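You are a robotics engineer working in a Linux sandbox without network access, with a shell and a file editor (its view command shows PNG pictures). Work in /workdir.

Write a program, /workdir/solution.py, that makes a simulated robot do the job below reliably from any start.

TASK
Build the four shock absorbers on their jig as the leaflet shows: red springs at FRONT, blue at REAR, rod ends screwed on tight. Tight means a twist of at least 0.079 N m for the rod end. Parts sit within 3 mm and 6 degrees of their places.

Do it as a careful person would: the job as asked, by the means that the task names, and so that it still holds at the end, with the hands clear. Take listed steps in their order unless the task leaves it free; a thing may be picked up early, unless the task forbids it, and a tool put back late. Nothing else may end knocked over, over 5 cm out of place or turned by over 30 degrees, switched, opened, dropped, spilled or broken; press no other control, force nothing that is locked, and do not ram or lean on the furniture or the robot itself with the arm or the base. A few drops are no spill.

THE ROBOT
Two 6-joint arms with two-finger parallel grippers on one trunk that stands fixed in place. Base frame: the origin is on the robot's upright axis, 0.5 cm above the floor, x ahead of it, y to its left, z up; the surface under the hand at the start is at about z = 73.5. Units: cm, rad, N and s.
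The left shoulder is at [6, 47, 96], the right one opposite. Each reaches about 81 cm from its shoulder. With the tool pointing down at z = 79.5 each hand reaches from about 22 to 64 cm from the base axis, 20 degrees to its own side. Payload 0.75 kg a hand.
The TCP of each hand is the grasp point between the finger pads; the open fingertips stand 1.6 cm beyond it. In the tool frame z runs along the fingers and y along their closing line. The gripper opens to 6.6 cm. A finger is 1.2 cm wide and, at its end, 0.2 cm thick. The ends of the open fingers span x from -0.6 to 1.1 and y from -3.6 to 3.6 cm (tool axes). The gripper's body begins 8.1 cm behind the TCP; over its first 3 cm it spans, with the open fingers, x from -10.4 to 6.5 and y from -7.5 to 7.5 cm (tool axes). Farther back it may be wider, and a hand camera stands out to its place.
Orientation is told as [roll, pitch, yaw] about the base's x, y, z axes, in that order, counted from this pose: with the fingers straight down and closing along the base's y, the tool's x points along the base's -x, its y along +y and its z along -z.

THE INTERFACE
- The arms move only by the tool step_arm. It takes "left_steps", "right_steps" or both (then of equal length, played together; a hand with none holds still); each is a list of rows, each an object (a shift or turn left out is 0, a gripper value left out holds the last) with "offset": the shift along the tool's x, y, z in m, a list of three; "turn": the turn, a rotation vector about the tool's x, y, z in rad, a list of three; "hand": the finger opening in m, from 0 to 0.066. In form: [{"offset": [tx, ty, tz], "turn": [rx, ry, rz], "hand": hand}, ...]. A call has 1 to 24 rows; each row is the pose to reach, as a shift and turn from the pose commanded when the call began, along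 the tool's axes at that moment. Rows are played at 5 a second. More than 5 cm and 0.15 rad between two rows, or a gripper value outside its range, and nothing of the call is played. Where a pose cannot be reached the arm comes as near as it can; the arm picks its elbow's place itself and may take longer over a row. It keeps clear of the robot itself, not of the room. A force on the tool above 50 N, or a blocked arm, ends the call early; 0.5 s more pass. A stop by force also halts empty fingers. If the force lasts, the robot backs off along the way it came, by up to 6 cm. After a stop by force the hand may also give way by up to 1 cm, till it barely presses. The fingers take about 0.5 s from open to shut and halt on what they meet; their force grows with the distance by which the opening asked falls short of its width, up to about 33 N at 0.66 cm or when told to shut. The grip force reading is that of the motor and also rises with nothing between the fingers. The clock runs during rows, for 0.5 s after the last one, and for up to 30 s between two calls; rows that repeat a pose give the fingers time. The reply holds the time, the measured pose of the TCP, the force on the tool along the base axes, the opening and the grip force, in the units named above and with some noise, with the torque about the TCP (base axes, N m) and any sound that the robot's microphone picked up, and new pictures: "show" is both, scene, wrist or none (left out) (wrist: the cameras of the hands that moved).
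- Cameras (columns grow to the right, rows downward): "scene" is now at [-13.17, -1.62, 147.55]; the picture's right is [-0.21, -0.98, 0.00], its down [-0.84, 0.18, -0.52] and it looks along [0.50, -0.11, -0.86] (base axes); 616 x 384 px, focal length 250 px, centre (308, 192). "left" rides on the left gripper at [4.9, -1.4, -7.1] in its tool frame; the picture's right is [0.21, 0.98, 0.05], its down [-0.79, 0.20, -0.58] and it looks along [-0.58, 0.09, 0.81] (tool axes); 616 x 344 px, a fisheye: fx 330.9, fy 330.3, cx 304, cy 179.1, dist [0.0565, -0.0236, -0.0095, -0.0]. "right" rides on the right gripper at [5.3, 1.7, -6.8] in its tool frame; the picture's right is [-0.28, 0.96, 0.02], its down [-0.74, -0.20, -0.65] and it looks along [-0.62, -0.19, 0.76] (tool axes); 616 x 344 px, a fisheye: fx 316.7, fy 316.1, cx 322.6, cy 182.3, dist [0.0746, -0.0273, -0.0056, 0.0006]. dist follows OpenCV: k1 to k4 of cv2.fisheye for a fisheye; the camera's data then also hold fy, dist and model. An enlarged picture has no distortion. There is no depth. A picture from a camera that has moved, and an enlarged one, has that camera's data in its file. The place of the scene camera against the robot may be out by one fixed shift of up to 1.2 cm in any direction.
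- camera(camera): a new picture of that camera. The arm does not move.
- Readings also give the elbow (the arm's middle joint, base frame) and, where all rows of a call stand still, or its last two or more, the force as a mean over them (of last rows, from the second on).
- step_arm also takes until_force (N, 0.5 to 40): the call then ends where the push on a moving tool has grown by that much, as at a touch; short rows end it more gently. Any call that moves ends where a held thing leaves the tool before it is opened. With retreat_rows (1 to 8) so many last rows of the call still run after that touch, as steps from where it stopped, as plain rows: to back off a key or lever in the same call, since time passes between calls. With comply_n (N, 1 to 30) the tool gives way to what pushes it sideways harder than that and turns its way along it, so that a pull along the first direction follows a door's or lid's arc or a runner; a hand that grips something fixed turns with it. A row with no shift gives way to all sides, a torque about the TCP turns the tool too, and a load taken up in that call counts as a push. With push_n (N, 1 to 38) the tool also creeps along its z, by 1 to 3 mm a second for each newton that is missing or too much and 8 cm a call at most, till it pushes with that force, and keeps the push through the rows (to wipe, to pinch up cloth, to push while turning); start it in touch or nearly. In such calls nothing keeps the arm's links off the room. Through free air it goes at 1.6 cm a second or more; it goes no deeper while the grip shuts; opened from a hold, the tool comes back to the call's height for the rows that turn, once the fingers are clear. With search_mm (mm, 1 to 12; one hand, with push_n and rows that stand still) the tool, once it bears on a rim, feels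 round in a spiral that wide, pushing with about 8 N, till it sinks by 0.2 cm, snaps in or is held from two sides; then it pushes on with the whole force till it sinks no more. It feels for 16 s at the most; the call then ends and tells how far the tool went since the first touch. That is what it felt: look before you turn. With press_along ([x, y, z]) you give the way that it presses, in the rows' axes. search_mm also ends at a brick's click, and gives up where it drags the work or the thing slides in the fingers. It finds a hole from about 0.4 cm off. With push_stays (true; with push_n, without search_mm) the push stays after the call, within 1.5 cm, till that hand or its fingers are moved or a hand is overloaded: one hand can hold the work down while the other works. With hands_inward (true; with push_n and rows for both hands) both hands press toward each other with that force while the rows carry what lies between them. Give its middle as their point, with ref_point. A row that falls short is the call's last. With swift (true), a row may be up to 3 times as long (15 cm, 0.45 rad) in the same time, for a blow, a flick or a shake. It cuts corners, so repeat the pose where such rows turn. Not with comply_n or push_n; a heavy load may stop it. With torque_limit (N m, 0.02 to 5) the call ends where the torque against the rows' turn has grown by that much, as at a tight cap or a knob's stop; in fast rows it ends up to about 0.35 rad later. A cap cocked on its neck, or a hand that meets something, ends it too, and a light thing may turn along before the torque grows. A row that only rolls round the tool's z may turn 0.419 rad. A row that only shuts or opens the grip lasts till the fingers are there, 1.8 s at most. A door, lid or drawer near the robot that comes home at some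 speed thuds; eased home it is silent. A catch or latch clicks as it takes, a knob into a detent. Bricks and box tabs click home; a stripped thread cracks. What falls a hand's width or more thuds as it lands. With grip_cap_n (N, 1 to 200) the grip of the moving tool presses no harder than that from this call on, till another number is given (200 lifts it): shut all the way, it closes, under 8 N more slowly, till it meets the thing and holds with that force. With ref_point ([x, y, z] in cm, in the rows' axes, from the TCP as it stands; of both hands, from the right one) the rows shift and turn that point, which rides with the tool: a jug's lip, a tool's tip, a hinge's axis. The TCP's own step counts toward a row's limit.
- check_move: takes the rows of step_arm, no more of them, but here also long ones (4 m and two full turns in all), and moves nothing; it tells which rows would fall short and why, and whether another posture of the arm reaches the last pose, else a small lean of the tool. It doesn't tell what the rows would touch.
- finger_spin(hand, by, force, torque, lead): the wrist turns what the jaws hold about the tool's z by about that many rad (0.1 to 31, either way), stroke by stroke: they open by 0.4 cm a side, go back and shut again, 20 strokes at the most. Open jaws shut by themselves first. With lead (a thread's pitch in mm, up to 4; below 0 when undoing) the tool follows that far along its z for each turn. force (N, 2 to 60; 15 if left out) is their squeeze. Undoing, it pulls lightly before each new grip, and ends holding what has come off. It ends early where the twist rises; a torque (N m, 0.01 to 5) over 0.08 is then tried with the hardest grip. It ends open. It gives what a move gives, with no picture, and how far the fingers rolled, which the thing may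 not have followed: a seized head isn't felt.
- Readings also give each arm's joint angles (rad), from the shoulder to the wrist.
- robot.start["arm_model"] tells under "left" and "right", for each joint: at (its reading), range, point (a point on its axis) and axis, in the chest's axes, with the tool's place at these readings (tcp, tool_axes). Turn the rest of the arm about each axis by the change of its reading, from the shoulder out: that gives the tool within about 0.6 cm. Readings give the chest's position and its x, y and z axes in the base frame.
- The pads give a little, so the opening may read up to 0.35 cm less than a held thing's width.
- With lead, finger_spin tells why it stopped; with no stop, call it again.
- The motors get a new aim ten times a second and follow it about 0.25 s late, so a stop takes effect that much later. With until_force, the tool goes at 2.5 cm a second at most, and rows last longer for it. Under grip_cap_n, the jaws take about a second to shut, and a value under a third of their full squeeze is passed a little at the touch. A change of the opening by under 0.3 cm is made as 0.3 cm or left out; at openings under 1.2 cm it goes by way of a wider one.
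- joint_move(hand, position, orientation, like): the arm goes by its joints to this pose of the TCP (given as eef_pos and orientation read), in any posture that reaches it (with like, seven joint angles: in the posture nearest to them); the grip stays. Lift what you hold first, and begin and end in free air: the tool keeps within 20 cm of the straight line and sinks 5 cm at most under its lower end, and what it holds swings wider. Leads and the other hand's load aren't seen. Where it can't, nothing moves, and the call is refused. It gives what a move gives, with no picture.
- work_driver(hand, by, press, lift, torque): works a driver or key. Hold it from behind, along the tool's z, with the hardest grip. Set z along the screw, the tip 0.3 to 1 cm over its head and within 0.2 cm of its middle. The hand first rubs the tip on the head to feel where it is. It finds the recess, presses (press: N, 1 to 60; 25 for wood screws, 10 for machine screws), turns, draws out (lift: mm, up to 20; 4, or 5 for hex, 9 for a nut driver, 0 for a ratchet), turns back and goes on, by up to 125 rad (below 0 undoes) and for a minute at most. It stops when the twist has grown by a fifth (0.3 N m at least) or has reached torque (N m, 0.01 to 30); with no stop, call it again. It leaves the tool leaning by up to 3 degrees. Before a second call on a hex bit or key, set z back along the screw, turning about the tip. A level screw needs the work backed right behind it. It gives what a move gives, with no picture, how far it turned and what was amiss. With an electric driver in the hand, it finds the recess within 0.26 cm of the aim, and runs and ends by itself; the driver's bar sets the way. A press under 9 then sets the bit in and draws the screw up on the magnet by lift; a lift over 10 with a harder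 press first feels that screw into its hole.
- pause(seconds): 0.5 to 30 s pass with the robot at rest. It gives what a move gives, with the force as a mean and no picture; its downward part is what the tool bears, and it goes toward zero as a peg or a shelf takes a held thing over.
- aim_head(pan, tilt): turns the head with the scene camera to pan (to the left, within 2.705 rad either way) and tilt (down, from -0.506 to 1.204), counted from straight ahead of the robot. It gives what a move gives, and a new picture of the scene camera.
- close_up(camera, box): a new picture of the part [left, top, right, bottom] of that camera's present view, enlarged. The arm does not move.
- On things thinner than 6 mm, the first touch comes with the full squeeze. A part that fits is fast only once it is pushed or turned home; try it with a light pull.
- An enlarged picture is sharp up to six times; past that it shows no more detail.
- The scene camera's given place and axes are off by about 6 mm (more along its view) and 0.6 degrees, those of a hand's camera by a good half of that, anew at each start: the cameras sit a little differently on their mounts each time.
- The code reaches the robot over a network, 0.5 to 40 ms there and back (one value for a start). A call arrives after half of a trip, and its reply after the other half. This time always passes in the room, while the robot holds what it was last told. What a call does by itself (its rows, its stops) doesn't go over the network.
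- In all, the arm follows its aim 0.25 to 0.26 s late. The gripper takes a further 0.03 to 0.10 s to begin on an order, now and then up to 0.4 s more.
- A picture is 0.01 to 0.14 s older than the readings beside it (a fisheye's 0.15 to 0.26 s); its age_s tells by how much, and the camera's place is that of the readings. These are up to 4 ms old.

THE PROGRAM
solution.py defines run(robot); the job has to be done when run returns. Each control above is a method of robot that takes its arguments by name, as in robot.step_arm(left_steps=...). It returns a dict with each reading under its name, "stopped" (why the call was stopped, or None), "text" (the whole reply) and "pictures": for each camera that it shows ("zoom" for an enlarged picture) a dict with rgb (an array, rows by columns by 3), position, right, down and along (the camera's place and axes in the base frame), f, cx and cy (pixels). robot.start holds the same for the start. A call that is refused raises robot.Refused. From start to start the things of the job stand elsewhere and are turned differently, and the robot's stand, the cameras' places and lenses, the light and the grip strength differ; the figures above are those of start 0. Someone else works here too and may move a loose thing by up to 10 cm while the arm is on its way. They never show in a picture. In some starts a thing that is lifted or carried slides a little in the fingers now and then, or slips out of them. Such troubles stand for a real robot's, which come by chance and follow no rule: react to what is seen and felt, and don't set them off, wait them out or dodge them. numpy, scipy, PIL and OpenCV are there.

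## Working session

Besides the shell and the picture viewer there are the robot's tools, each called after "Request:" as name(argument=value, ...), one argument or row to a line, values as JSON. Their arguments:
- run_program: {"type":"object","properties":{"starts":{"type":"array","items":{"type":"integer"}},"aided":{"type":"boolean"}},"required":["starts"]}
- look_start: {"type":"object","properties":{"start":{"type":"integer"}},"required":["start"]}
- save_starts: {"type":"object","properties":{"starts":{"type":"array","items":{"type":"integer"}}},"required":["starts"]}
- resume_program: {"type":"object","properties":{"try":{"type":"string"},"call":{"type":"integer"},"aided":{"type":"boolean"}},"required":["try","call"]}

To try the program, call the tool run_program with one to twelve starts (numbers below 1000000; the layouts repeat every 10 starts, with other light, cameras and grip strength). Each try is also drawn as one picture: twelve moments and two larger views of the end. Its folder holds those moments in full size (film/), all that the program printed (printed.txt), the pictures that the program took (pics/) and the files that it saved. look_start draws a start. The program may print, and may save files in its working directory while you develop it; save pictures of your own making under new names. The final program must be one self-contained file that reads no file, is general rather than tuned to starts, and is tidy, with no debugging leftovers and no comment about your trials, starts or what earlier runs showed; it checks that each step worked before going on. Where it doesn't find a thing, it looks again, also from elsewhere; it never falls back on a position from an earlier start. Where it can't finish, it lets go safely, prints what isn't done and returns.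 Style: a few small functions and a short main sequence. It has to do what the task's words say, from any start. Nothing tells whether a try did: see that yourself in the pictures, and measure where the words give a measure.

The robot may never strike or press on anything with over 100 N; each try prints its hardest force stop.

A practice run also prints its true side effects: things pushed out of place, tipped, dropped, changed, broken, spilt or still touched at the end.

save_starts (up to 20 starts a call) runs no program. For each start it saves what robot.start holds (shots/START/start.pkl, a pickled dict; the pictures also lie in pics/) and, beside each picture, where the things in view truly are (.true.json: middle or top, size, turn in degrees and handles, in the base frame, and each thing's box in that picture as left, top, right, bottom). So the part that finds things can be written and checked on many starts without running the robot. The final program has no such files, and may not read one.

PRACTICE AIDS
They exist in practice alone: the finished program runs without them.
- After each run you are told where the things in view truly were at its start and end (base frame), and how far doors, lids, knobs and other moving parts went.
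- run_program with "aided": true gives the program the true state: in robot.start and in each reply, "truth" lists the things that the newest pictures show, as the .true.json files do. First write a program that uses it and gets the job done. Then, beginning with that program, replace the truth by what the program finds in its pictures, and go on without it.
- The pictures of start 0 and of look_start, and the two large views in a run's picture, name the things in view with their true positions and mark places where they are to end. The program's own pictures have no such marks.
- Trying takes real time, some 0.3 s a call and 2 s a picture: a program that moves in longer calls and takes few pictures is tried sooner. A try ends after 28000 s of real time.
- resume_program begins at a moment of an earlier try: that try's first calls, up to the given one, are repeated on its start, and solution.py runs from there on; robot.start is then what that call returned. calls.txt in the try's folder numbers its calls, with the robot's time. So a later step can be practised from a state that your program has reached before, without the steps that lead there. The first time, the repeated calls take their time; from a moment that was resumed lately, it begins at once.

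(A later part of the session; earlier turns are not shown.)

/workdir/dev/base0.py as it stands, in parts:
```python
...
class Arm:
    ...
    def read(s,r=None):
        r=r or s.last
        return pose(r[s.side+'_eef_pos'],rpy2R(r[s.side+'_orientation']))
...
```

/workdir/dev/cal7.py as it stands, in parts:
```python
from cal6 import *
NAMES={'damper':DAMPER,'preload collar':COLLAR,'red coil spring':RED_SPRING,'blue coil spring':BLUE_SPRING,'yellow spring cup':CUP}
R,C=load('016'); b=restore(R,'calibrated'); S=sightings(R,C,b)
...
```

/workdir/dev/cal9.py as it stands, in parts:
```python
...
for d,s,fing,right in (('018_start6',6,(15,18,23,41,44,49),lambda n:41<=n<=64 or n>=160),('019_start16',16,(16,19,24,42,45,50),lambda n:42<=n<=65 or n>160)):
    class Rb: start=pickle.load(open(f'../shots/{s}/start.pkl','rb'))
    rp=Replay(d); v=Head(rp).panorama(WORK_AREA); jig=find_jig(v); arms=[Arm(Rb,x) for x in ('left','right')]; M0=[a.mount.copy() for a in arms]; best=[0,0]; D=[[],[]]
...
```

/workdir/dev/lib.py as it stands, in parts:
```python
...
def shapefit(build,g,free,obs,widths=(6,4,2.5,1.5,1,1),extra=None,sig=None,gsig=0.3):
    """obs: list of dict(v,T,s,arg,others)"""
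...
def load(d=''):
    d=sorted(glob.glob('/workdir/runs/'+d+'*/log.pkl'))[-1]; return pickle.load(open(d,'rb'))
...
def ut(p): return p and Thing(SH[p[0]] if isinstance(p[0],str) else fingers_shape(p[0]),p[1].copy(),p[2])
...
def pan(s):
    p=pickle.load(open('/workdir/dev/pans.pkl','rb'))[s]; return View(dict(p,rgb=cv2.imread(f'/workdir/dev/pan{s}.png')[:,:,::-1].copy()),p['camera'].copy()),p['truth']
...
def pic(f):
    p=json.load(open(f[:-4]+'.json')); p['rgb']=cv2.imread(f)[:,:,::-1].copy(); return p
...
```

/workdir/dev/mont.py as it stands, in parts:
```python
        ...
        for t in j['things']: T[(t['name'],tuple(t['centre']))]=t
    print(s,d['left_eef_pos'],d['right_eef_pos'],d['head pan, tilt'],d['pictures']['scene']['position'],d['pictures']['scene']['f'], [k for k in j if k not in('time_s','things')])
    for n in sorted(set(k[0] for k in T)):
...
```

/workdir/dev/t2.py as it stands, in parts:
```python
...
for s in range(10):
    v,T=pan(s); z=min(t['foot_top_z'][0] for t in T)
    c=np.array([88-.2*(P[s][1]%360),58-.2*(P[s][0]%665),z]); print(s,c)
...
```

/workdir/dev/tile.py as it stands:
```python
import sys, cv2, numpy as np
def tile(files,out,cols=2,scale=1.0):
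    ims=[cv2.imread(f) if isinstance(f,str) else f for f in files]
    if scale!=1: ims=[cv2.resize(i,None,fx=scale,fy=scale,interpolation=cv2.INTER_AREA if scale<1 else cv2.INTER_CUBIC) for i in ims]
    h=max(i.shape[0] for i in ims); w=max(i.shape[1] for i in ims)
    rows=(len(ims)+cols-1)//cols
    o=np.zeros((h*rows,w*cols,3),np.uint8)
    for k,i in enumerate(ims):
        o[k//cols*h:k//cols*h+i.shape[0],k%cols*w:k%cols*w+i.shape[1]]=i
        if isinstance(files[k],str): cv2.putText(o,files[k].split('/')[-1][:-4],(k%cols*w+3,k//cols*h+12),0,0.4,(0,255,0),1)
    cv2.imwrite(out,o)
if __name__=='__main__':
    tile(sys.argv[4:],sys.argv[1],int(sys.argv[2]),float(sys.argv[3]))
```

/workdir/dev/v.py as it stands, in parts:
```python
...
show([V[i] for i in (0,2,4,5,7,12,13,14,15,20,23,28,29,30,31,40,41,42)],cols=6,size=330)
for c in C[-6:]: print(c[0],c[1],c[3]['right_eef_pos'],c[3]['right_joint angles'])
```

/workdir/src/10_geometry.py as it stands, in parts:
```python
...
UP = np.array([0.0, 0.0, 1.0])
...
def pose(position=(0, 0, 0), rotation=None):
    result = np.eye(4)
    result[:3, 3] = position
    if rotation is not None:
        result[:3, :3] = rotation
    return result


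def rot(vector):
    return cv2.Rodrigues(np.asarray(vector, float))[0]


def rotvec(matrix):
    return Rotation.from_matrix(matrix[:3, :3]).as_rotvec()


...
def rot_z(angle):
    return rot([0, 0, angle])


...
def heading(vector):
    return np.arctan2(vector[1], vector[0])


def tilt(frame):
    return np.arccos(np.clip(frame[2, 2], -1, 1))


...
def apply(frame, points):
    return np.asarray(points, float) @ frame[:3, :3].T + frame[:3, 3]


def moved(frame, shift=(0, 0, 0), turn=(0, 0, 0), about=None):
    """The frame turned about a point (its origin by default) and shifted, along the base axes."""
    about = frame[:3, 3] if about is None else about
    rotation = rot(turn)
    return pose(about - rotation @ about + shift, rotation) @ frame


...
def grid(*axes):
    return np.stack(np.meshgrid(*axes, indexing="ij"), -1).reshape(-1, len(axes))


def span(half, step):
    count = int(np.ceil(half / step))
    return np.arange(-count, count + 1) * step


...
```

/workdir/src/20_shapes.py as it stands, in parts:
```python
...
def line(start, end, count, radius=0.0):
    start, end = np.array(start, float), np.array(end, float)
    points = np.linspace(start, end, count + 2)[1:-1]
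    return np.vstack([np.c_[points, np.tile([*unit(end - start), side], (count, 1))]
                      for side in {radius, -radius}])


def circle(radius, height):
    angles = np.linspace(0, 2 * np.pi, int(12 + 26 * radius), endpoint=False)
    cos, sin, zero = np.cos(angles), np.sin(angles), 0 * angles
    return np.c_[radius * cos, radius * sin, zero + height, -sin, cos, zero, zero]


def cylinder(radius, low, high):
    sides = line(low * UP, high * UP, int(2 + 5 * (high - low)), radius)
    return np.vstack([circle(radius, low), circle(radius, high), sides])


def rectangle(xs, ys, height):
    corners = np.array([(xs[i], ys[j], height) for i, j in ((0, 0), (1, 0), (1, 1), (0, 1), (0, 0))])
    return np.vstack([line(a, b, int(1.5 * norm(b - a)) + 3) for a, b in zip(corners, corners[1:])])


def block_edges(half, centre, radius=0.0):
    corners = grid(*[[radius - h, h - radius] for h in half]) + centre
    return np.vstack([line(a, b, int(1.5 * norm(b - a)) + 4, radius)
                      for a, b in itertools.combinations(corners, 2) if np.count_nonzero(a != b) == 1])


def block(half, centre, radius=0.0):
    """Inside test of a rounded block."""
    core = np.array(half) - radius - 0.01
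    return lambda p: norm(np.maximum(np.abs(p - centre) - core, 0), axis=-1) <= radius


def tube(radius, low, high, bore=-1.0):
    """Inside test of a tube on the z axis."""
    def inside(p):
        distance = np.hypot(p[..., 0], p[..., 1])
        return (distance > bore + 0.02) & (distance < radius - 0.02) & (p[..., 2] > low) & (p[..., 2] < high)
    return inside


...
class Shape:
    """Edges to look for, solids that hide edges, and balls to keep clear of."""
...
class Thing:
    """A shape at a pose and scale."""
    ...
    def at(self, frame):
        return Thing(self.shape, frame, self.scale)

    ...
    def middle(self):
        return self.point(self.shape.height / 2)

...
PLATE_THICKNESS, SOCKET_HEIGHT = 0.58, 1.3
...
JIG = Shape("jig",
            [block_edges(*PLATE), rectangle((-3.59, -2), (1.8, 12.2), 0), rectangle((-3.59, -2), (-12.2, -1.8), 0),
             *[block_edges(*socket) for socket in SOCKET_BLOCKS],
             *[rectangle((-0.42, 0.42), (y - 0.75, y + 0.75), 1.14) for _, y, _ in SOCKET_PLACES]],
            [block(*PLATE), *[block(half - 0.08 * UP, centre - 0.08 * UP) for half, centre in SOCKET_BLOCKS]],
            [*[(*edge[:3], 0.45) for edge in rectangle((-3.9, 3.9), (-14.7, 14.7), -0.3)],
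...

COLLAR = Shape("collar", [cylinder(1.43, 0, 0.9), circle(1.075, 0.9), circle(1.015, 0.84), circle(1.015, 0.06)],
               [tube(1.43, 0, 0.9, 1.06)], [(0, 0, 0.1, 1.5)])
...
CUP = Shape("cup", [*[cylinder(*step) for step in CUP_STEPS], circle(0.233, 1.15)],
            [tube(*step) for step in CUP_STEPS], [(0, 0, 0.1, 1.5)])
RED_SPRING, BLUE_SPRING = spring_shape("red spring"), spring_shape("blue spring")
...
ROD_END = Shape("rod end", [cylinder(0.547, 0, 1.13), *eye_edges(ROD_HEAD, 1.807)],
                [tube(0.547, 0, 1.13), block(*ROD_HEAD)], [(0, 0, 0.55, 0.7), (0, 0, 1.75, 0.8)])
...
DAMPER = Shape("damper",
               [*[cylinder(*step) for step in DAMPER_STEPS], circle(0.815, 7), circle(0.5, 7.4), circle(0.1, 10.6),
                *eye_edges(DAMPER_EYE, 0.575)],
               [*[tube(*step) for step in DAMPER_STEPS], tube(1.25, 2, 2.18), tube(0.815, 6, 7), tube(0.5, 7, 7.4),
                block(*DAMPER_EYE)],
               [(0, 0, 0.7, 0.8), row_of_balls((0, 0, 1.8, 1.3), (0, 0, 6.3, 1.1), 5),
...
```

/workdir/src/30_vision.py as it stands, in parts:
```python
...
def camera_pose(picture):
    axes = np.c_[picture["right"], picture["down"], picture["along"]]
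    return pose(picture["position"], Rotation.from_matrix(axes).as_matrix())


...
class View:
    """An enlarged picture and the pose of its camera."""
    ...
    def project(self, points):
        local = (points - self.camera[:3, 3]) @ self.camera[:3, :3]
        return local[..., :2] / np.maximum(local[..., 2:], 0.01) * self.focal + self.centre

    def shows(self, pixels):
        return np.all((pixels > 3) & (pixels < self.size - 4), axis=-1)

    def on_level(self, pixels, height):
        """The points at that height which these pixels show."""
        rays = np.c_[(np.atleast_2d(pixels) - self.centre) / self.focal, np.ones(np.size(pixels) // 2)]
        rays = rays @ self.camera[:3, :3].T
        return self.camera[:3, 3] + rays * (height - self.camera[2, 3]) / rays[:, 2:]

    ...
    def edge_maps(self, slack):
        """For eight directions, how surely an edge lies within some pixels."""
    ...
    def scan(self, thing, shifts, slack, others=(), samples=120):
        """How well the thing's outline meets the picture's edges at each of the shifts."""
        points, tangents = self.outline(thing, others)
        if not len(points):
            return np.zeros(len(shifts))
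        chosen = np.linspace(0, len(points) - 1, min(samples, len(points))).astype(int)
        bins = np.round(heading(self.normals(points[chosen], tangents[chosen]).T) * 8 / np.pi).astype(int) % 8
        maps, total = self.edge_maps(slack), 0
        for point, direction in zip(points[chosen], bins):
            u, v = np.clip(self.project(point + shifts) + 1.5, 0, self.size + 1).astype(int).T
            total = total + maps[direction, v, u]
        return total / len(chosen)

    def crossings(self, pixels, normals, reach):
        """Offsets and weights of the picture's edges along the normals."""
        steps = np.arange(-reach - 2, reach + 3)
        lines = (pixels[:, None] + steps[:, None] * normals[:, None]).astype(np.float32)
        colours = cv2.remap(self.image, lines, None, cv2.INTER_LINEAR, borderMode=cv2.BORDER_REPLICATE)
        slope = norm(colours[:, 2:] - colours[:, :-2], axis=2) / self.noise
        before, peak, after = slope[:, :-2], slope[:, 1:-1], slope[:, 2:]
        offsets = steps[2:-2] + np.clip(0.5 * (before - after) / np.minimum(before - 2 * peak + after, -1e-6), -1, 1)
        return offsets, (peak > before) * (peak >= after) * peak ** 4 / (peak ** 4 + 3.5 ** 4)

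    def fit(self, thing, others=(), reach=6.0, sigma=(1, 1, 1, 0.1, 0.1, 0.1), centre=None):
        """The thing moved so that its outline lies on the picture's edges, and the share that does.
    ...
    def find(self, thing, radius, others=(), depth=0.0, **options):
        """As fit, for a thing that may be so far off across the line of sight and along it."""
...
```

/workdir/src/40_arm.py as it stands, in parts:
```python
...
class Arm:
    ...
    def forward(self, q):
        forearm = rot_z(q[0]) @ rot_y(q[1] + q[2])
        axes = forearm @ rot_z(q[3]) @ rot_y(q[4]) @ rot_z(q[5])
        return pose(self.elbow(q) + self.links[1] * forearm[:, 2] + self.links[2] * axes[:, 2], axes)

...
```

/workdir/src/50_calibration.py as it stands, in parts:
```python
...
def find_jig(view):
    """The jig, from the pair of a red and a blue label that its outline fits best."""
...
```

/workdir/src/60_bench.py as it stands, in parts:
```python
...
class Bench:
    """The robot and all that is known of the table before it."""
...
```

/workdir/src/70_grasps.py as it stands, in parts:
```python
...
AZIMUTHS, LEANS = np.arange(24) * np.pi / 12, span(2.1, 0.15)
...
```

View /workdir/dev/a.png

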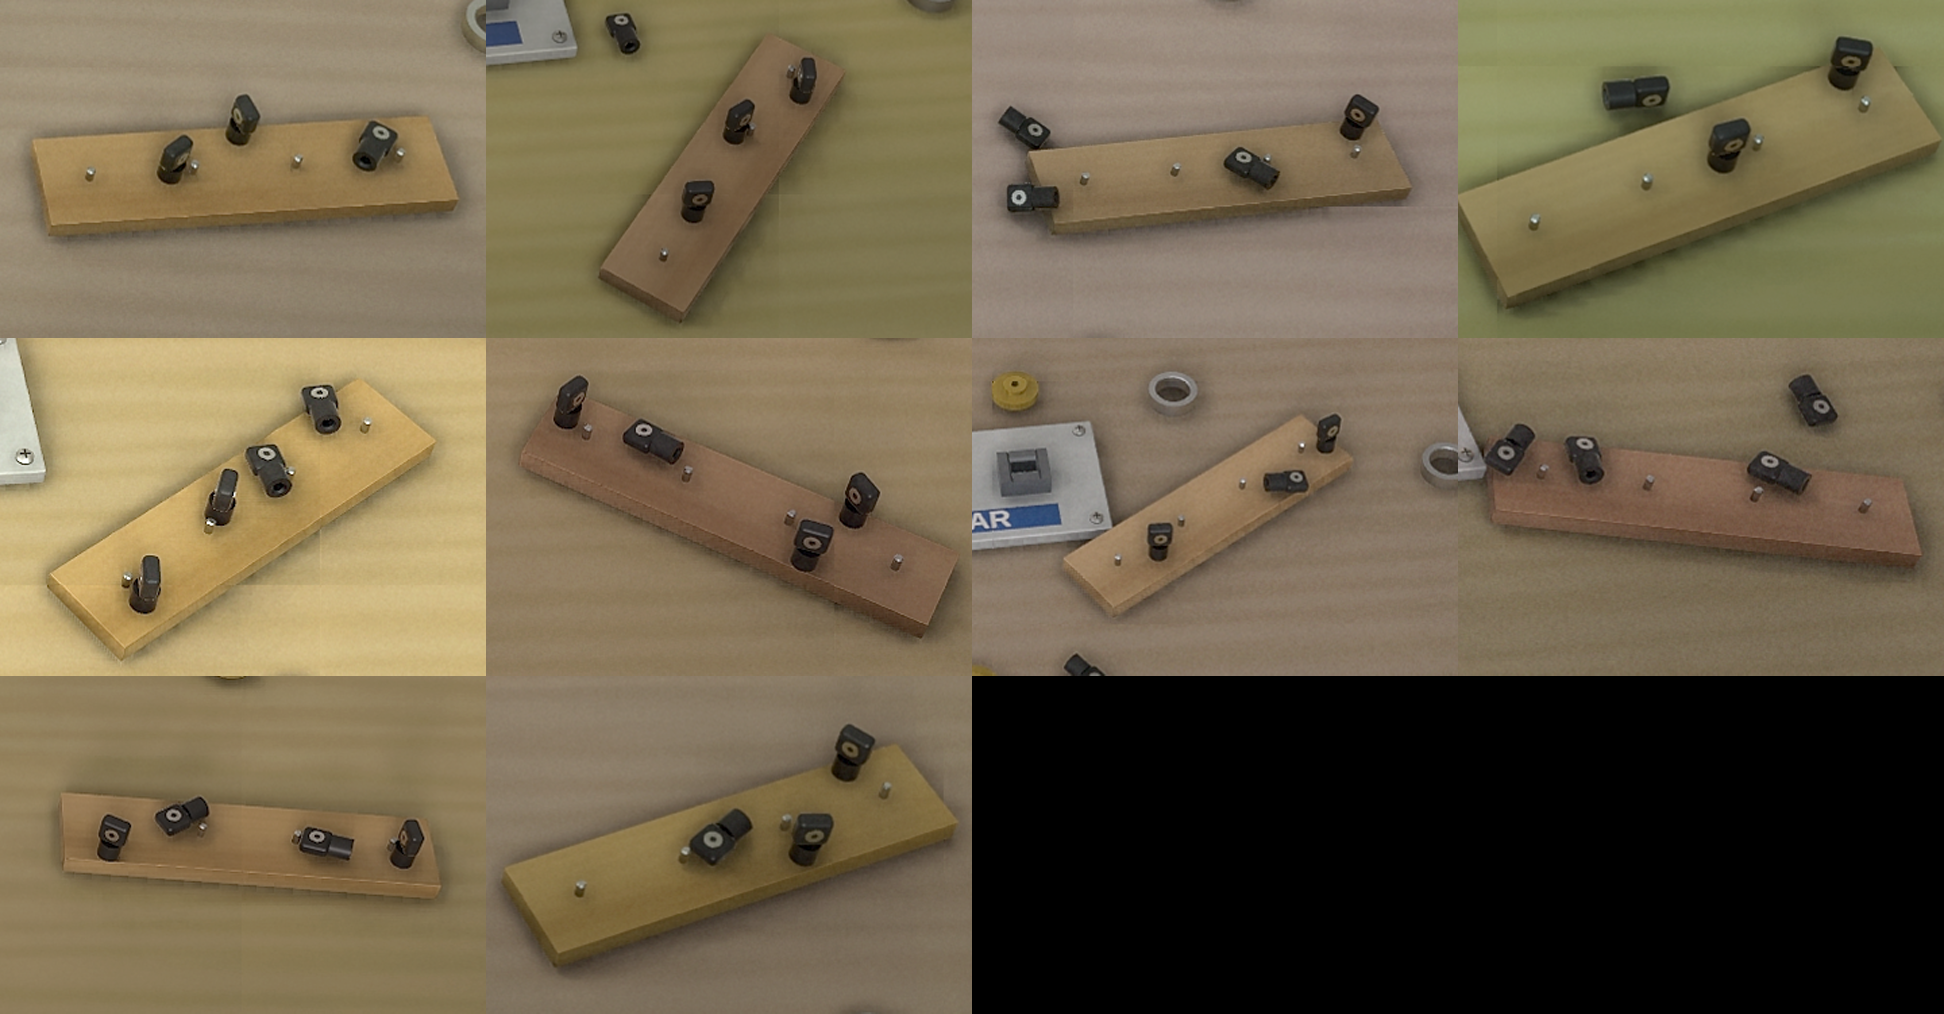

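```bash
cd /workdir/dev; cat > mkpan2.py <<'E'
from lib import *
out=[]
for s in range(10):
    v,T=pan(s); rough=find_jig(v); z=min(t['foot_top_z'][0] for t in T)
    # put the camera where the truth says: fit shift + scale along the ray
    sc=np.mean([t['size'][2] for t in T if t['name']=='damper'])/10.6
    cam=inv(rough.pose)@v.camera
    J=pose((*rough.pose[:2,3],z+PLATE_THICKNESS*sc),rot_z(heading(rough.pose[:,0]))); v.camera[:]=J@pose(cam[:3,3]*sc/rough.scale,cam[:3,:3])
    N={'damper':DAMPER,'preload collar':COLLAR,'red coil spring':RED_SPRING,'blue coil spring':BLUE_SPRING,'yellow spring cup':CUP}
    th=[Thing(N[t['name']],pose((*t['centre'][:2],t['foot_top_z'][0]),rot_z(np.radians(t['yaw']))),sc) for t in {(t['name'],*t['centre']):t for t in T}.values() if t['name'] in N]
    d=np.median([(v.find(t,2,sigma=(1,1,1,.001,.001,.001))[0].pose-t.pose)[:3,3] for t in th if t.shape is COLLAR],0)
    t=[t for t in th if t.shape is COLLAR]; d=np.median([v.on_level(v.project(v.find(k,2,sigma=(1,1,1,.001,.001,.001))[0].pose[:3,3]),z)[0]-k.pose[:3,3] for k in t],0)
    v.camera[:3,3]-=d; J[:3,3]-=d; jig=Thing(JIG,J,sc)
    im=cv2.GaussianBlur(v.rgb,(0,0),1).astype(float)
    def col(P): u=v.project(P).round().astype(int); return np.median(im[u[:,1],u[:,0]],0)
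    w=col(apply(J,grid([2.8],span(12,1),[0])*sc))
    def c(sh,r,h): return (col(np.vstack([apply(k.pose,circle(r,h)[:,:3]*sc) for k in th if k.shape is sh]))/w).round(2)
    print(s,w,'tab',(col(grid(span(3,1)+28,span(10,1)+10,[z]))/w).round(2),'cup',c(CUP,1.05,.85),'col',c(COLLAR,1.25,.9),'dam',c(DAMPER,.3,4.5),'red',c(RED_SPRING,1.17,5.75),'blue',c(BLUE_SPRING,1.17,5.75))
    out.append(dict(cam=v.camera.copy(),jig=(J,sc),table=z,things=[(t.shape.name,t.pose,sc) for t in th]))
pickle.dump(out,open('pans2.pkl','wb'))
E
timeout 200 python3 mkpan2.py
```

```text
0 [145. 150. 135.] tab [0.84 0.71 0.61] cup [0.74 0.59 0.3 ] col [0.86 0.83 0.81] dam [0.6  0.39 0.14] red [0.85 0.33 0.33] blue [0.37 0.48 0.79]
1 [104. 103.  95.] tab [0.86 0.77 0.46] cup [0.75 0.63 0.2 ] col [0.83 0.82 0.77] dam [0.48 0.36 0.14] red [0.83 0.32 0.21] blue [0.29 0.41 0.73]
2 [ 99. 100.  95.] tab [1.06 0.89 0.82] cup [1.01 0.82 0.27] col [1.11 1.07 1.06] dam [0.65 0.42 0.21] red [1.19 0.56 0.47] blue [0.95 0.88 1.06]
3 [101. 115. 107.] tab [1.04 0.92 0.57] cup [0.84 0.69 0.23] col [0.98 0.95 0.9 ] dam [0.59 0.41 0.16] red [0.92 0.32 0.18] blue [0.33 0.43 0.85]
4 [187. 188. 166.] tab [0.99 0.83 0.57] cup [0.69 0.53 0.25] col [0.72 0.68 0.68] dam [0.5  0.34 0.09] red [0.89 0.36 0.33] blue [0.37 0.48 0.78]
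5 [125. 115. 108.] tab [0.83 0.74 0.54] cup [0.84 0.63 0.19] col [0.86 0.84 0.84] dam [0.5  0.34 0.17] red [0.96 0.71 0.54] blue [0.47 0.53 0.73]
6 [120. 120. 117.] tab [0.78 0.64 0.52] cup [0.82 0.63 0.23] col [0.76 0.72 0.7 ] dam [0.52 0.37 0.13] red [0.91 0.28 0.32] blue [0.35 0.48 0.81]
7 [117. 111. 108.] tab [0.77 0.68 0.5 ] cup [0.73 0.58 0.3 ] col [0.94 0.92 0.92] dam [0.62 0.46 0.19] red [0.97 0.48 0.39] blue [0.45 0.58 0.92]
8 [104.  96.  88.] tab [0.91 0.82 0.56] cup [0.77 0.61 0.26] col [1.03 1.02 1.01] dam [0.69 0.48 0.23] red [1.46 0.66 0.47] blue [0.43 0.7  1.28]
9 [92. 91. 80.] tab [0.96 0.81 0.7 ] cup [0.89 0.75 0.25] col [0.99 1.   1.  ] dam [0.59 0.41 0.19] red [1.22 0.85 0.69] blue [0.84 0.81 1.09]
```

```bash
cd /workdir/dev; ls ../runs/020_start5/pics | head -12; cat >> lib.py <<'E'
class Tape:
    """Plays a logged try back to the program."""
    class Refused(Exception): pass
    def __init__(s,prefix):
        d=sorted(glob.glob('/workdir/runs/'+prefix+'*/log.pkl'))[-1][:-8]; s.R,C=load(prefix); s.C={c[0]:c for c in C}; s.n=0
        s.f=[f for f in sorted(glob.glob(d+'/pics/*.png')) if '/000_' not in f]; s.start=pickle.load(open('/workdir/shots/%s/start.pkl'%d.split('start')[-1],'rb'))
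    def __getattr__(s,name):
        def call(**k):
            s.n+=1
            if name=='close_up': return {'pictures':{'zoom':pic(s.f.pop(0))}}
            assert s.C[s.n][1]==name,(s.n,name); r=dict(s.C[s.n][3])
            if name=='aim_head': r['pictures']={'scene':pic(s.f.pop(0))}
            return r
        return call
E
cat > t.py <<'E'
from lib import *
import lib
S=[]; sj=lib.sight_jig
def s2(a,j): r=sj(a,j); S.append((r,j.scale,a.mount)); return r
lib.sight_jig=s2
cm=lib.calibrate_mount
def c2(a): r=cm(a); print(a.side,round(r[0],2),r[1][:3,3]); return r
lib.calibrate_mount=c2
b=Bench(Tape('020'))
for a,(s,sc,m0) in zip(b.arms,S):
    print(a.side,np.degrees(a.offsets),a.shift,np.degrees(rotvec(a.mount@inv(m0))))
    for q,cam in s:
        cam=b.jig.pose@pose(cam[:3,3]*b.scale/sc,cam[:3,:3]); m=inv(a.forward(q+a.offsets))@cam@inv(a.mount)
        print('  ',q.round(2),m[:3,3].round(2),np.degrees(rotvec(m)).round(2))
E
timeout 200 python3 t.py
```

```text
000_left.json
000_left.png
000_right.json
000_right.png
000_scene.json
000_scene.png
004_scene.json
004_scene.png
005_zoom.json
005_zoom.png
006_zoom.json
006_zoom.png
left 0.74 [ 4.585 -0.854 -6.303]
left 0.83 [ 4.585 -0.865 -6.282]
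left 0.8 [ 4.57  -0.861 -6.292]
right 0.83 [ 5.449  1.373 -7.46 ]
right 0.82 [ 5.451  1.37  -7.46 ]
right 0.91 [ 5.445  1.351 -7.468]
jig [50.398 -5.273 74.365] 0.996 [6, 6] 1.85
left [-0.242 -0.292  0.16   3.242  0.23  -2.263] [ 0.016 -0.311 -0.079] [-0.104  0.41  -0.01 ]
   [-1.32  0.74  0.86  0.4   1.4  -1.26] [-0.09 -0.02 -0.1 ] [-0.09  0.21 -0.05]
   [-0.82  0.14  1.72 -0.05  0.82  0.1 ] [ 0.07 -0.04  0.06] [-0.09 -0.2   0.12]
   [-1.02  0.67  0.98  0.14  1.27 -0.55] [ 0.04 -0.04  0.01] [-0.01 -0.07 -0.06]
   [-1.23  0.37  1.75  0.69  0.65 -1.21] [-0.07  0.07 -0.03] [0.15 0.17 0.04]
   [-0.78  0.8   0.81 -0.07  1.33  0.32] [0.01 0.04 0.04] [ 0.1   0.01 -0.07]
   [-0.42  0.44  1.32 -0.43  1.14  1.11] [-0.02 -0.01  0.02] [-0.05  0.03  0.03]
right [ 0.257 -0.004 -0.021  2.54  -4.307  0.268] [-0.271 -0.261  0.313] [ 0.044 -0.029  0.088]
   [ 1.22  0.33  1.49 -0.41  1.16  1.25] [-0.07  0.03 -0.08] [0.06 0.13 0.01]
   [ 0.51 -0.05  1.93  0.24  0.82 -0.51] [0.19 0.03 0.05] [ 0.12 -0.55 -0.18]
   [ 0.85  0.38  1.45 -0.11  1.06  0.39] [ 0.07  0.02 -0.01] [-0.06 -0.19 -0.03]
   [ 1.22  0.9   0.6  -0.37  1.66  1.59] [0.02 0.04 0.03] [0.19 0.03 0.16]
   [ 0.49  0.71  0.93  0.19  1.38 -1.03] [ 6.7  -0.63 -2.15] [-0.18  0.01  0.15]
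   [ 1.03  0.09  2.12 -0.7   0.47  1.09] [-0.04 -0.05  0.  ] [-0.14  0.09 -0.08]
```

```bash
cd /workdir/dev; cat >> lib.py <<'E'
def pan2(s):
    v,_=pan(s); p=pickle.load(open('/workdir/dev/pans2.pkl','rb'))[s]; v.camera[:]=p['cam']; return v,Thing(JIG,*p['jig']),p['table'],[ut(t) for t in p['things']]
E
cat > t.py <<'E'
from lib import *
C=[(34,-29),(42.4,-28.4),(40,-39),(30.6,-23),(42.6,-31),(47,-35),(51,-16.4),(46,-50.6),(49.4,-37.2),(44,-32)]
def build(g,arg=None):
    B=((g[0],g[1],g[2]/2),g[2]/2*UP); P=[np.array([k*g[3],0,0]) for k in(-1.5,-.5,.5,1.5)]
    return Shape('strip',[block_edges(*B),*[cylinder(g[4],g[2],g[2]+g[5])[[*range(2*len(circle(g[4],0)))]+[-1,-2,-3,-4,-5,-6]][-36:]+np.r_[p,0,0,0,0] for p in P]],[block(*B),*[(lambda q,p=p:tube(g[4],0,g[2]+g[5])(q-p)) for p in P]],[(0,0,0,0)])
g=[9.15,2.5,.9,4.6,.17,.55]; obs=[]
for s in range(10):
    v,jig,z,T=pan2(s); sh=grid(span(3,.2),span(3,.2),[0]); best=[]
    for yaw in np.arange(0,np.pi,.05):
        t=Thing(build(g),pose((*C[s],z),rot_z(yaw)),jig.scale); sc=v.scan(t,sh,3); best.append((sc.max(),t.at(moved(t.pose,sh[sc.argmax()]))))
    t=max(best,key=lambda b:b[0])[1]; o=dict(v=v,T=t.pose,s=jig.scale)
    g2=shapefit(build,g,[0,1,2,3,5],[o],sig=[1,1,.001,.0001,.0001,.1],widths=(5,3,2,1.5,1)); print(s,round(jig.scale,3),g2,round(o['q'],2),o['T'][:2,3],heading(o['T'][:,0])); v.maps={}
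E
timeout 300 python3 t.py
```

```text
0 0.981 [9.191 2.505 1.092 4.572 0.17  0.508] 0.61 [ 32.875 -29.718] 1.5503000318531746
1 0.981 [8.996 2.462 1.016 4.609 0.17  0.634] 0.54 [ 41.85  -27.339] 2.405840389862869
2 0.943 [9.131 2.38  1.004 4.609 0.17  0.329] 0.7 [ 40.138 -39.169] 1.5916336419824983
3 0.943 [9.218 2.544 0.789 4.594 0.17  0.455] 0.63 [ 29.464 -23.46 ] 1.8435155281126514
4 1.075 [9.083 2.536 0.868 4.616 0.17  0.565] 0.66 [ 41.74  -30.358] 2.0941311664705182
5 1.0 [9.036 2.44  0.923 4.602 0.17  0.495] 0.63 [ 46.184 -35.235] 0.911362977705126
6 0.943 [9.195 2.543 1.055 4.661 0.17  0.407] 0.65 [ 52.514 -17.011] 2.152789395098012
7 1.066 [9.123 2.42  0.901 4.602 0.17  0.458] 0.68 [ 45.441 -48.235] 1.3176444034875212
8 0.943 [9.098 2.343 1.103 4.638 0.17  0.653] 0.59 [ 48.835 -36.721] 1.392956080317641
9 1.0 [9.062 2.447 1.017 4.617 0.17  0.504] 0.59 [ 44.317 -32.942] 1.8466456387754198
```

Request:
save_starts(
  starts=[20,21,22,23,24,25,26,27,28,29,30,31,32,33,34,35,36,37,38,39],
)

```text
shots/20: start.pkl, pics/000_scene.true.json, pics/000_right.true.json, pics/000_left.true.json
shots/21: start.pkl, pics/000_scene.true.json, pics/000_right.true.json, pics/000_left.true.json
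shots/22: start.pkl, pics/000_scene.true.json, pics/000_right.true.json, pics/000_left.true.json
shots/23: start.pkl, pics/000_scene.true.json, pics/000_right.true.json, pics/000_left.true.json
shots/24: start.pkl, pics/000_scene.true.json, pics/000_right.true.json, pics/000_left.true.json
shots/25: start.pkl, pics/000_scene.true.json, pics/000_right.true.json, pics/000_left.true.json
shots/26: start.pkl, pics/000_scene.true.json, pics/000_right.true.json, pics/000_left.true.json
shots/27: start.pkl, pics/000_scene.true.json, pics/000_right.true.json, pics/000_left.true.json
shots/28: start.pkl, pics/000_scene.true.json, pics/000_right.true.json, pics/000_left.true.json
shots/29: start.pkl, pics/000_scene.true.json, pics/000_right.true.json, pics/000_left.true.json
shots/30: start.pkl, pics/000_scene.true.json, pics/000_right.true.json, pics/000_left.true.json
shots/31: start.pkl, pics/000_scene.true.json, pics/000_right.true.json, pics/000_left.true.json
shots/32: start.pkl, pics/000_scene.true.json, pics/000_right.true.json, pics/000_left.true.json
shots/33: start.pkl, pics/000_scene.true.json, pics/000_right.true.json, pics/000_left.true.json
shots/34: start.pkl, pics/000_scene.true.json, pics/000_right.true.json, pics/000_left.true.json
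shots/35: start.pkl, pics/000_scene.true.json, pics/000_right.true.json, pics/000_left.true.json
shots/36: start.pkl, pics/000_scene.true.json, pics/000_right.true.json, pics/000_left.true.json
shots/37: start.pkl, pics/000_scene.true.json, pics/000_right.true.json, pics/000_left.true.json
shots/38: start.pkl, pics/000_scene.true.json, pics/000_right.true.json, pics/000_left.true.json
shots/39: start.pkl, pics/000_scene.true.json, pics/000_right.true.json, pics/000_left.true.json
```

```bash
cd /workdir/dev; cat > t.py <<'E'
from lib import *
ims=[]
for s in range(20,40):
    st=pickle.load(open(f'../shots/{s}/start.pkl','rb')); p=st['pictures']['scene']; v=View(p,camera_pose(p))
    im=v.rgb.astype(float)
    def col(P): u=v.project(P).round().astype(int); u=u[v.shows(u)]; return np.median(im[u[:,1],u[:,0]],0)
    t=col(grid(span(4,1)+30,span(30,2),[74])); d=col(grid(span(3,1)+5,span(15,2),[82])); print(s,t,d,(np.log(t[0]/t[2])-np.log(d[0]/d[2])).round(2),st['left_eef_pos'],st['right_eef_pos'])
    ims.append(cv2.resize(v.rgb[:270,60:,::-1],None,fx=.7,fy=.7,interpolation=cv2.INTER_AREA))
tile(ims,'a.png',4)
E
timeout 300 python3 t.py
```

```text
20 [91. 86. 56.] [29. 30. 28.] 0.45 [44.29, 38.09, 105.42] [28.29, -6.2, 105.1]
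21 [97. 82. 65.] [32. 31. 29.] 0.3 [30.6, 17.91, 108.63] [27.96, -7.72, 105.5]
22 [107.  84.  70.] [33. 32. 33.] 0.42 [36.41, 20.65, 102.53] [27.78, -8.29, 106.57]
23 [110.  89.  63.] [32. 32. 32.] 0.56 [39.03, 31.52, 98.94] [28.73, -3.95, 107.73]
24 [116.  92.  69.] [42. 37. 37.] 0.39 [34.73, 23.45, 105.64] [34.6, -7.5, 100.88]
25 [88. 75. 65.] [25. 24. 24.] 0.26 [36.84, 19.83, 100.58] [34.05, -9.8, 101.73]
26 [111.  99.  52.] [30. 30. 28.] 0.69 [35.21, 38.75, 98.76] [39.96, -59.77, 98.25]
27 [68. 66. 49.] [21.  22.5 23. ] 0.42 [34.62, 7.25, 97.62] [33.9, -24.47, 106.22]
28 [138. 119.  98.] [41. 41. 38.] 0.27 [36.87, 19.76, 99.72] [34.2, -9.15, 103.96]
29 [100.  79.  53.] [29. 27. 24.] 0.45 [34.72, 27.78, 106.9] [28.86, -2.35, 101.32]
30 [100.  87.  65.] [31. 30. 33.] 0.49 [36.23, 29.61, 105.69] [28.94, -2.16, 107.5]
31 [141. 124.  91.] [37. 40. 42.] 0.56 [35.51, 22.1, 99.18] [34.08, -9.65, 100.95]
32 [133. 122.  98.] [40. 43. 43.] 0.38 [47.0, 30.99, 99.06] [27.73, -8.4, 104.67]
33 [86. 81. 63.] [25. 26. 26.] 0.35 [36.62, 30.26, 105.21] [27.81, -8.28, 106.95]
34 [136. 111.  76.] [34. 34. 35.] 0.61 [36.07, 30.15, 105.95] [33.92, -10.1, 102.31]
35 [99. 84. 61.] [27. 31. 31.] 0.62 [30.33, 18.38, 107.3] [34.61, -7.47, 102.12]
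36 [115.  82.  59.] [32. 28. 25.] 0.42 [36.22, 45.03, 97.55] [39.78, -59.74, 93.57]
37 [89. 86. 45.] [28. 29. 27.] 0.65 [28.41, 5.87, 104.35] [39.7, -31.36, 99.52]
38 [101.  81.  69.] [32. 31. 31.] 0.35 [32.01, 15.28, 104.8] [33.1, -12.54, 98.9]
39 [130. 106.  76.] [37. 39. 39.] 0.59 [34.25, 23.93, 105.66] [28.71, -4.08, 105.25]
```

View /workdir/dev/a.png

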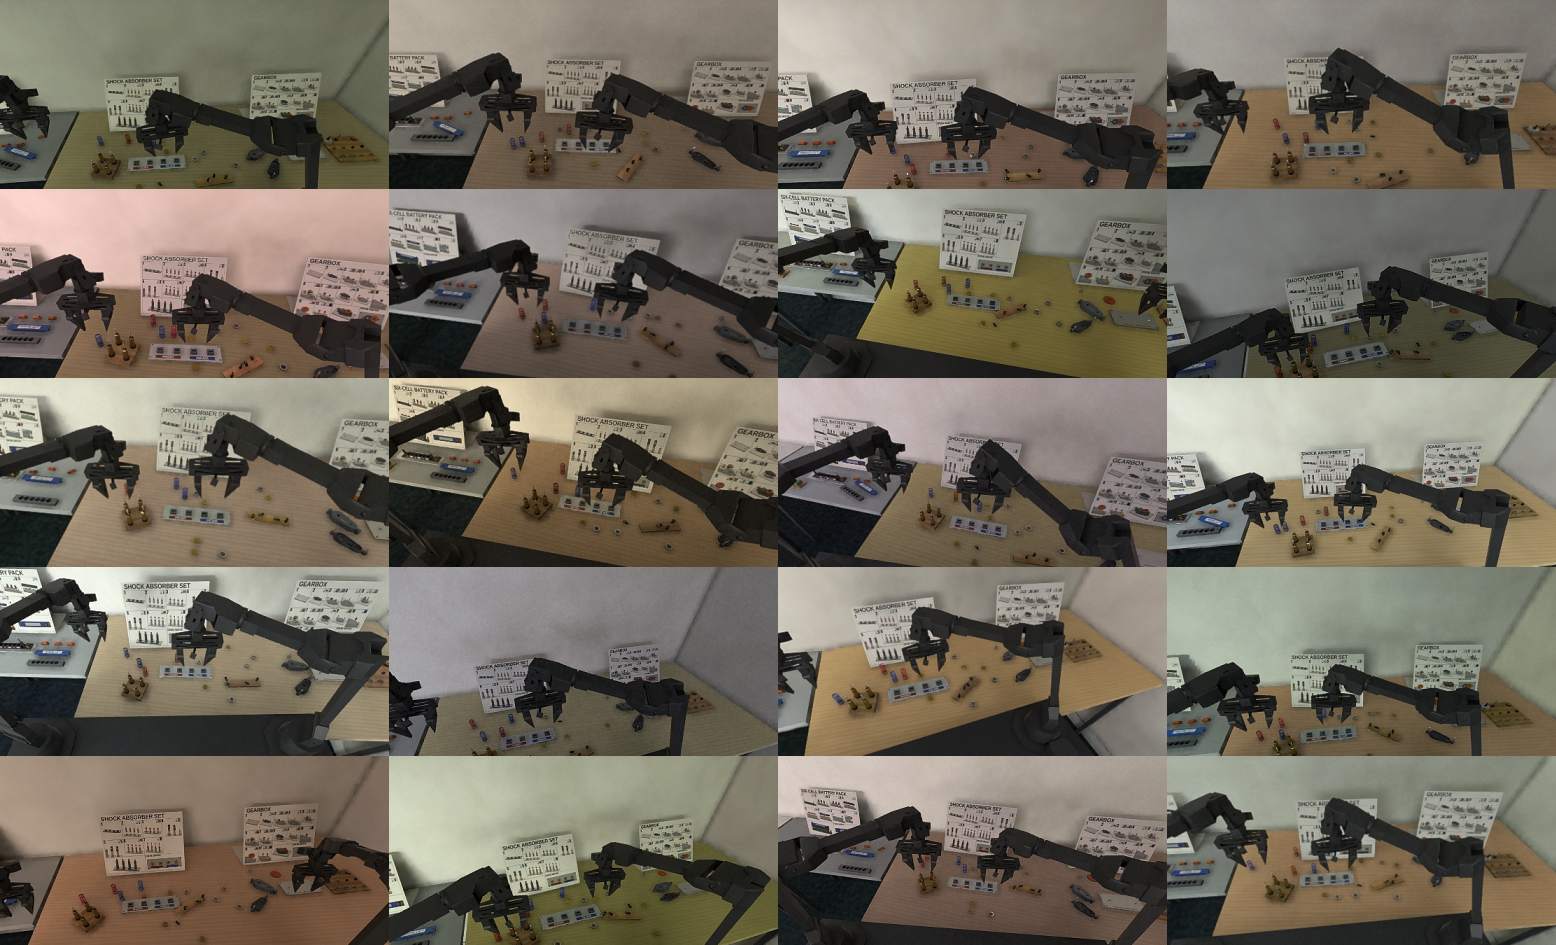

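```bash
cd /workdir; python3 - <<'E'
import re
s=open('src/20_shapes.py').read()
s=s.replace('''COLLAR = Shape("collar"''','''STRIP_HEIGHT = 0.97
BOARD = ((9.12, 2.47, STRIP_HEIGHT / 2), STRIP_HEIGHT / 2 * UP)
PEG_PLACES = np.array([(x, 0, STRIP_HEIGHT) for x in (-6.92, -2.31, 2.31, 6.92)])
STRIP = Shape("peg strip", [block_edges(*BOARD), *[line(peg, peg + 0.5 * UP, 4, 0.17) for peg in PEG_PLACES]],
              [block(*BOARD)],
              [*[(*edge[:3], 0.45) for edge in rectangle((-8.7, 8.7), (-2.05, 2.05), 0.3)],
               *[(*peg + 0.3 * UP, 0.2) for peg in PEG_PLACES]])

COLLAR = Shape("collar"''')
open('src/20_shapes.py','w').write(s.rstrip('\n')+'\n\n\n')
s=open('src/30_vision.py').read()
old=s[s.index('        maps, total = self.edge_maps(slack), 0'):s.index('    def crossings')]
new='''        points, shifts = apply(inv(self.camera), points[chosen]), shifts @ self.camera[:3, :3]
        maps, scores = self.edge_maps(slack), []
        for some in np.array_split(shifts.astype(np.float32), len(shifts) // 500 + 1):
            *across, depth = some.T[:, :, None] + points.T.astype(np.float32)[:, None]
            u, v = (np.clip(x / depth * float(self.focal) + float(centre + 1.5), 0, int(size) + 1).astype(int)
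                    for x, centre, size in zip(across, self.centre, self.size))
            scores.append(maps[bins, v, u].mean(1))
        return np.concatenate(scores)

'''
open('src/30_vision.py','w').write(s.replace(old,new))
E
cat > src/55_survey.py <<'E'
# ---------------------------------------------------------------- finding the parts

# For each kind of part: how many there are, and the tilts at which it rests, the usual ones first.
COUNTS = {DAMPER: 4, RED_SPRING: 2, BLUE_SPRING: 2, COLLAR: 4, CUP: 4, ROD_END: 4}
TILTS = {DAMPER: [(0,), (1.63,)], RED_SPRING: [(0,), (1.57,)], BLUE_SPRING: [(0,), (1.57,)],
         COLLAR: [(0,), (1.57,)], CUP: [(0, np.pi)], ROD_END: [(0, 1.71)]}
SHRINK = 3


class Colours:
    """Where a picture has the colour of each kind of part, judged against the table."""

    def __init__(self, view):
        self.view = view
        small = cv2.resize(view.rgb, None, fx=1 / SHRINK, fy=1 / SHRINK, interpolation=cv2.INTER_AREA)
        table = cv2.medianBlur(np.pad(small[::5, ::5], ((20, 20), (20, 20), (0, 0)), "reflect"), 41)[20:-20, 20:-20]
        self.yellowness = np.log((small[..., 0] + 2.0) / (small[..., 2] + 2.0))
        red, green, blue = np.moveaxis(np.log((small + 2.0) / (cv2.resize(table, small.shape[1::-1]) + 2.0)), 2, 0)
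        yellow = (red - blue > 0.25) & (green - blue > 0.15)
        self.masks = {DAMPER: yellow, CUP: yellow, RED_SPRING: (red - green > 0.35) & (green - blue < 0.15),
                      BLUE_SPRING: (blue - red > 0.75) & (blue > -0.3), COLLAR: (blue - red > 0.1) & (blue > -0.25),
                      ROD_END: (red < -0.55) & (blue > red)}
        self.unlike = (norm([red - blue, red - green], axis=0) > 0.13) | (np.abs(green) > 0.45)

    def sample(self, image, points):
        columns, rows = np.clip(self.view.project(points) // SHRINK, 0, np.array(image.shape[::-1]) - 1).astype(int).T
        return image[rows, columns]

    def spots(self, shape, radius):
        """Pixels in the middle of patches about so many pixels wide, the clearest first."""
        mask, radius = self.masks[shape].astype(np.float32), radius / SHRINK
        response = cv2.GaussianBlur(mask, (0, 0), radius) - cv2.GaussianBlur(mask, (0, 0), 2.5 * radius)
        peaks = (response == cv2.dilate(response, np.ones((7, 7)))) & (response > 0.05)
        return np.argwhere(peaks)[np.argsort(-response[peaks]), ::-1] * SHRINK + 1


def resting_poses(shape, tilts):
    """The ways in which the shape can rest on the level 0."""
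    for angle in tilts:
        axes = rot([angle, 0, 0])
        across = np.sqrt(1.0001 - (shape.edges[:, 3:6] @ axes[2]) ** 2)
        lowest = np.min(shape.edges[:, :3] @ axes[2] - np.abs(shape.edges[:, 6]) * across)
        for turn in AZIMUTHS if np.sin(angle) > 0.1 else AZIMUTHS[:12 if shape is ROD_END else 1:2]:
            yield pose(-lowest * UP, rot_z(turn) @ axes)


def guesses_at(bench, view, shape, pixel, tilts, others):
    """The resting poses near the pixel that fit the picture best, each with its share."""
    floor, guesses = bench.floor(view.on_level(pixel, bench.table + 1.8)[0]), []
    across = span(0.5 + 0.25 * shape.height, 0.12)
    shifts = grid(across, across, [0])
    for frame in resting_poses(shape, tilts):
        part = Thing(shape, pose(frame[:3, 3] * bench.scale + floor * UP, frame[:3, :3]), bench.scale)
        part = part.at(moved(part.pose, view.on_level(pixel, part.middle[2])[0] - part.middle))
        scores = view.scan(part, shifts, 2, others)
        guesses.append((scores.max(), part.at(moved(part.pose, shifts[scores.argmax()]))))
    guesses.sort(key=lambda guess: -guess[0])
    return [view.fit(part, others, 3, (0.3, 0.3, 0.01, 0.005, 0.005, 0.1), part.middle) for _, part in guesses[:4]]


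E
cat > dev/sv1.py <<'E'
from lib import *
class B:
    def floor(s,p): return s.table+.9*0
for s in range(10):
    v,jig,z,T=pan2(s); b=B(); b.table=z; b.scale=jig.scale; t0=time.time(); c=Colours(v); known=[]; print('==',s)
    for shape in COUNTS:
        px=c.spots(shape,10 if shape is ROD_END else 16); P=v.on_level(px,z); px=px[(P[:,0]>22)&(P[:,0]<76)&(P[:,1]>-70)&(P[:,1]<50)][:14]
        F=[max(guesses_at(b,v,shape,p,TILTS[shape][0],[k for k in known if norm(v.project(k.middle)-p)<120]),key=lambda f:f[1]) for p in px]
        ok=[any(t.shape is shape and norm(t.middle-f.middle)<1.3 for t in T) or (shape is ROD_END and q>.6) for f,q in F]
        print('%-11s'%shape.name,' '.join('%.2f%s%s'%(q,'*'*o,'/'*int(tilt(f.pose)>1)) for (f,q),o in zip(F,ok)),round(time.time()-t0,1))
        known+=[f for (f,q),o in zip(F,ok) if o]
E
cd dev; timeout 400 python3 sv1.py
```

```text
== 0
damper      0.30 0.25 0.28 0.29 0.71* 0.74* 0.73* 0.23 0.11 0.72* 0.30 0.28 0.30 0.09 0.9
red spring  0.62* 0.61* 0.33 0.38 0.9
blue spring 0.62* 0.37 0.36 0.64* 1.0
collar      0.52 0.54 0.12 0.15 0.14 0.20 0.15 0.32 0.32 0.11 0.27 0.13 0.18 0.33 1.1
cup         0.81* 0.88* 0.32 0.36/ 0.43 0.51 0.46 0.88* 0.16/ 0.57 0.23/ 0.88* 0.34 0.17/ 1.4Traceback (most recent call last):
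  File "/workdir/dev/sv1.py", line 10, in <module>
    print('%-11s'%shape.name,' '.join('%.2f%s%s'%(q,'*'*o,'/'*int(tilt(f.pose)>1)) for (f,q),o in zip(F,ok)),round(time.time()-t0,1))
                             ~~~~~~~~^^^^^^^^^^^^^^^^^^^^^^^^^^^^^^^^^^^^^^^^^^^^^^^^^^^^^^^^^^^^^^^^^^^^^^^
  File "/workdir/dev/sv1.py", line 10, in <genexpr>
    print('%-11s'%shape.name,' '.join('%.2f%s%s'%(q,'*'*o,'/'*int(tilt(f.pose)>1)) for (f,q),o in zip(F,ok)),round(time.time()-t0,1))
                                                    ~~~^~
TypeError: can't multiply sequence by non-int of type 'numpy.bool'
```

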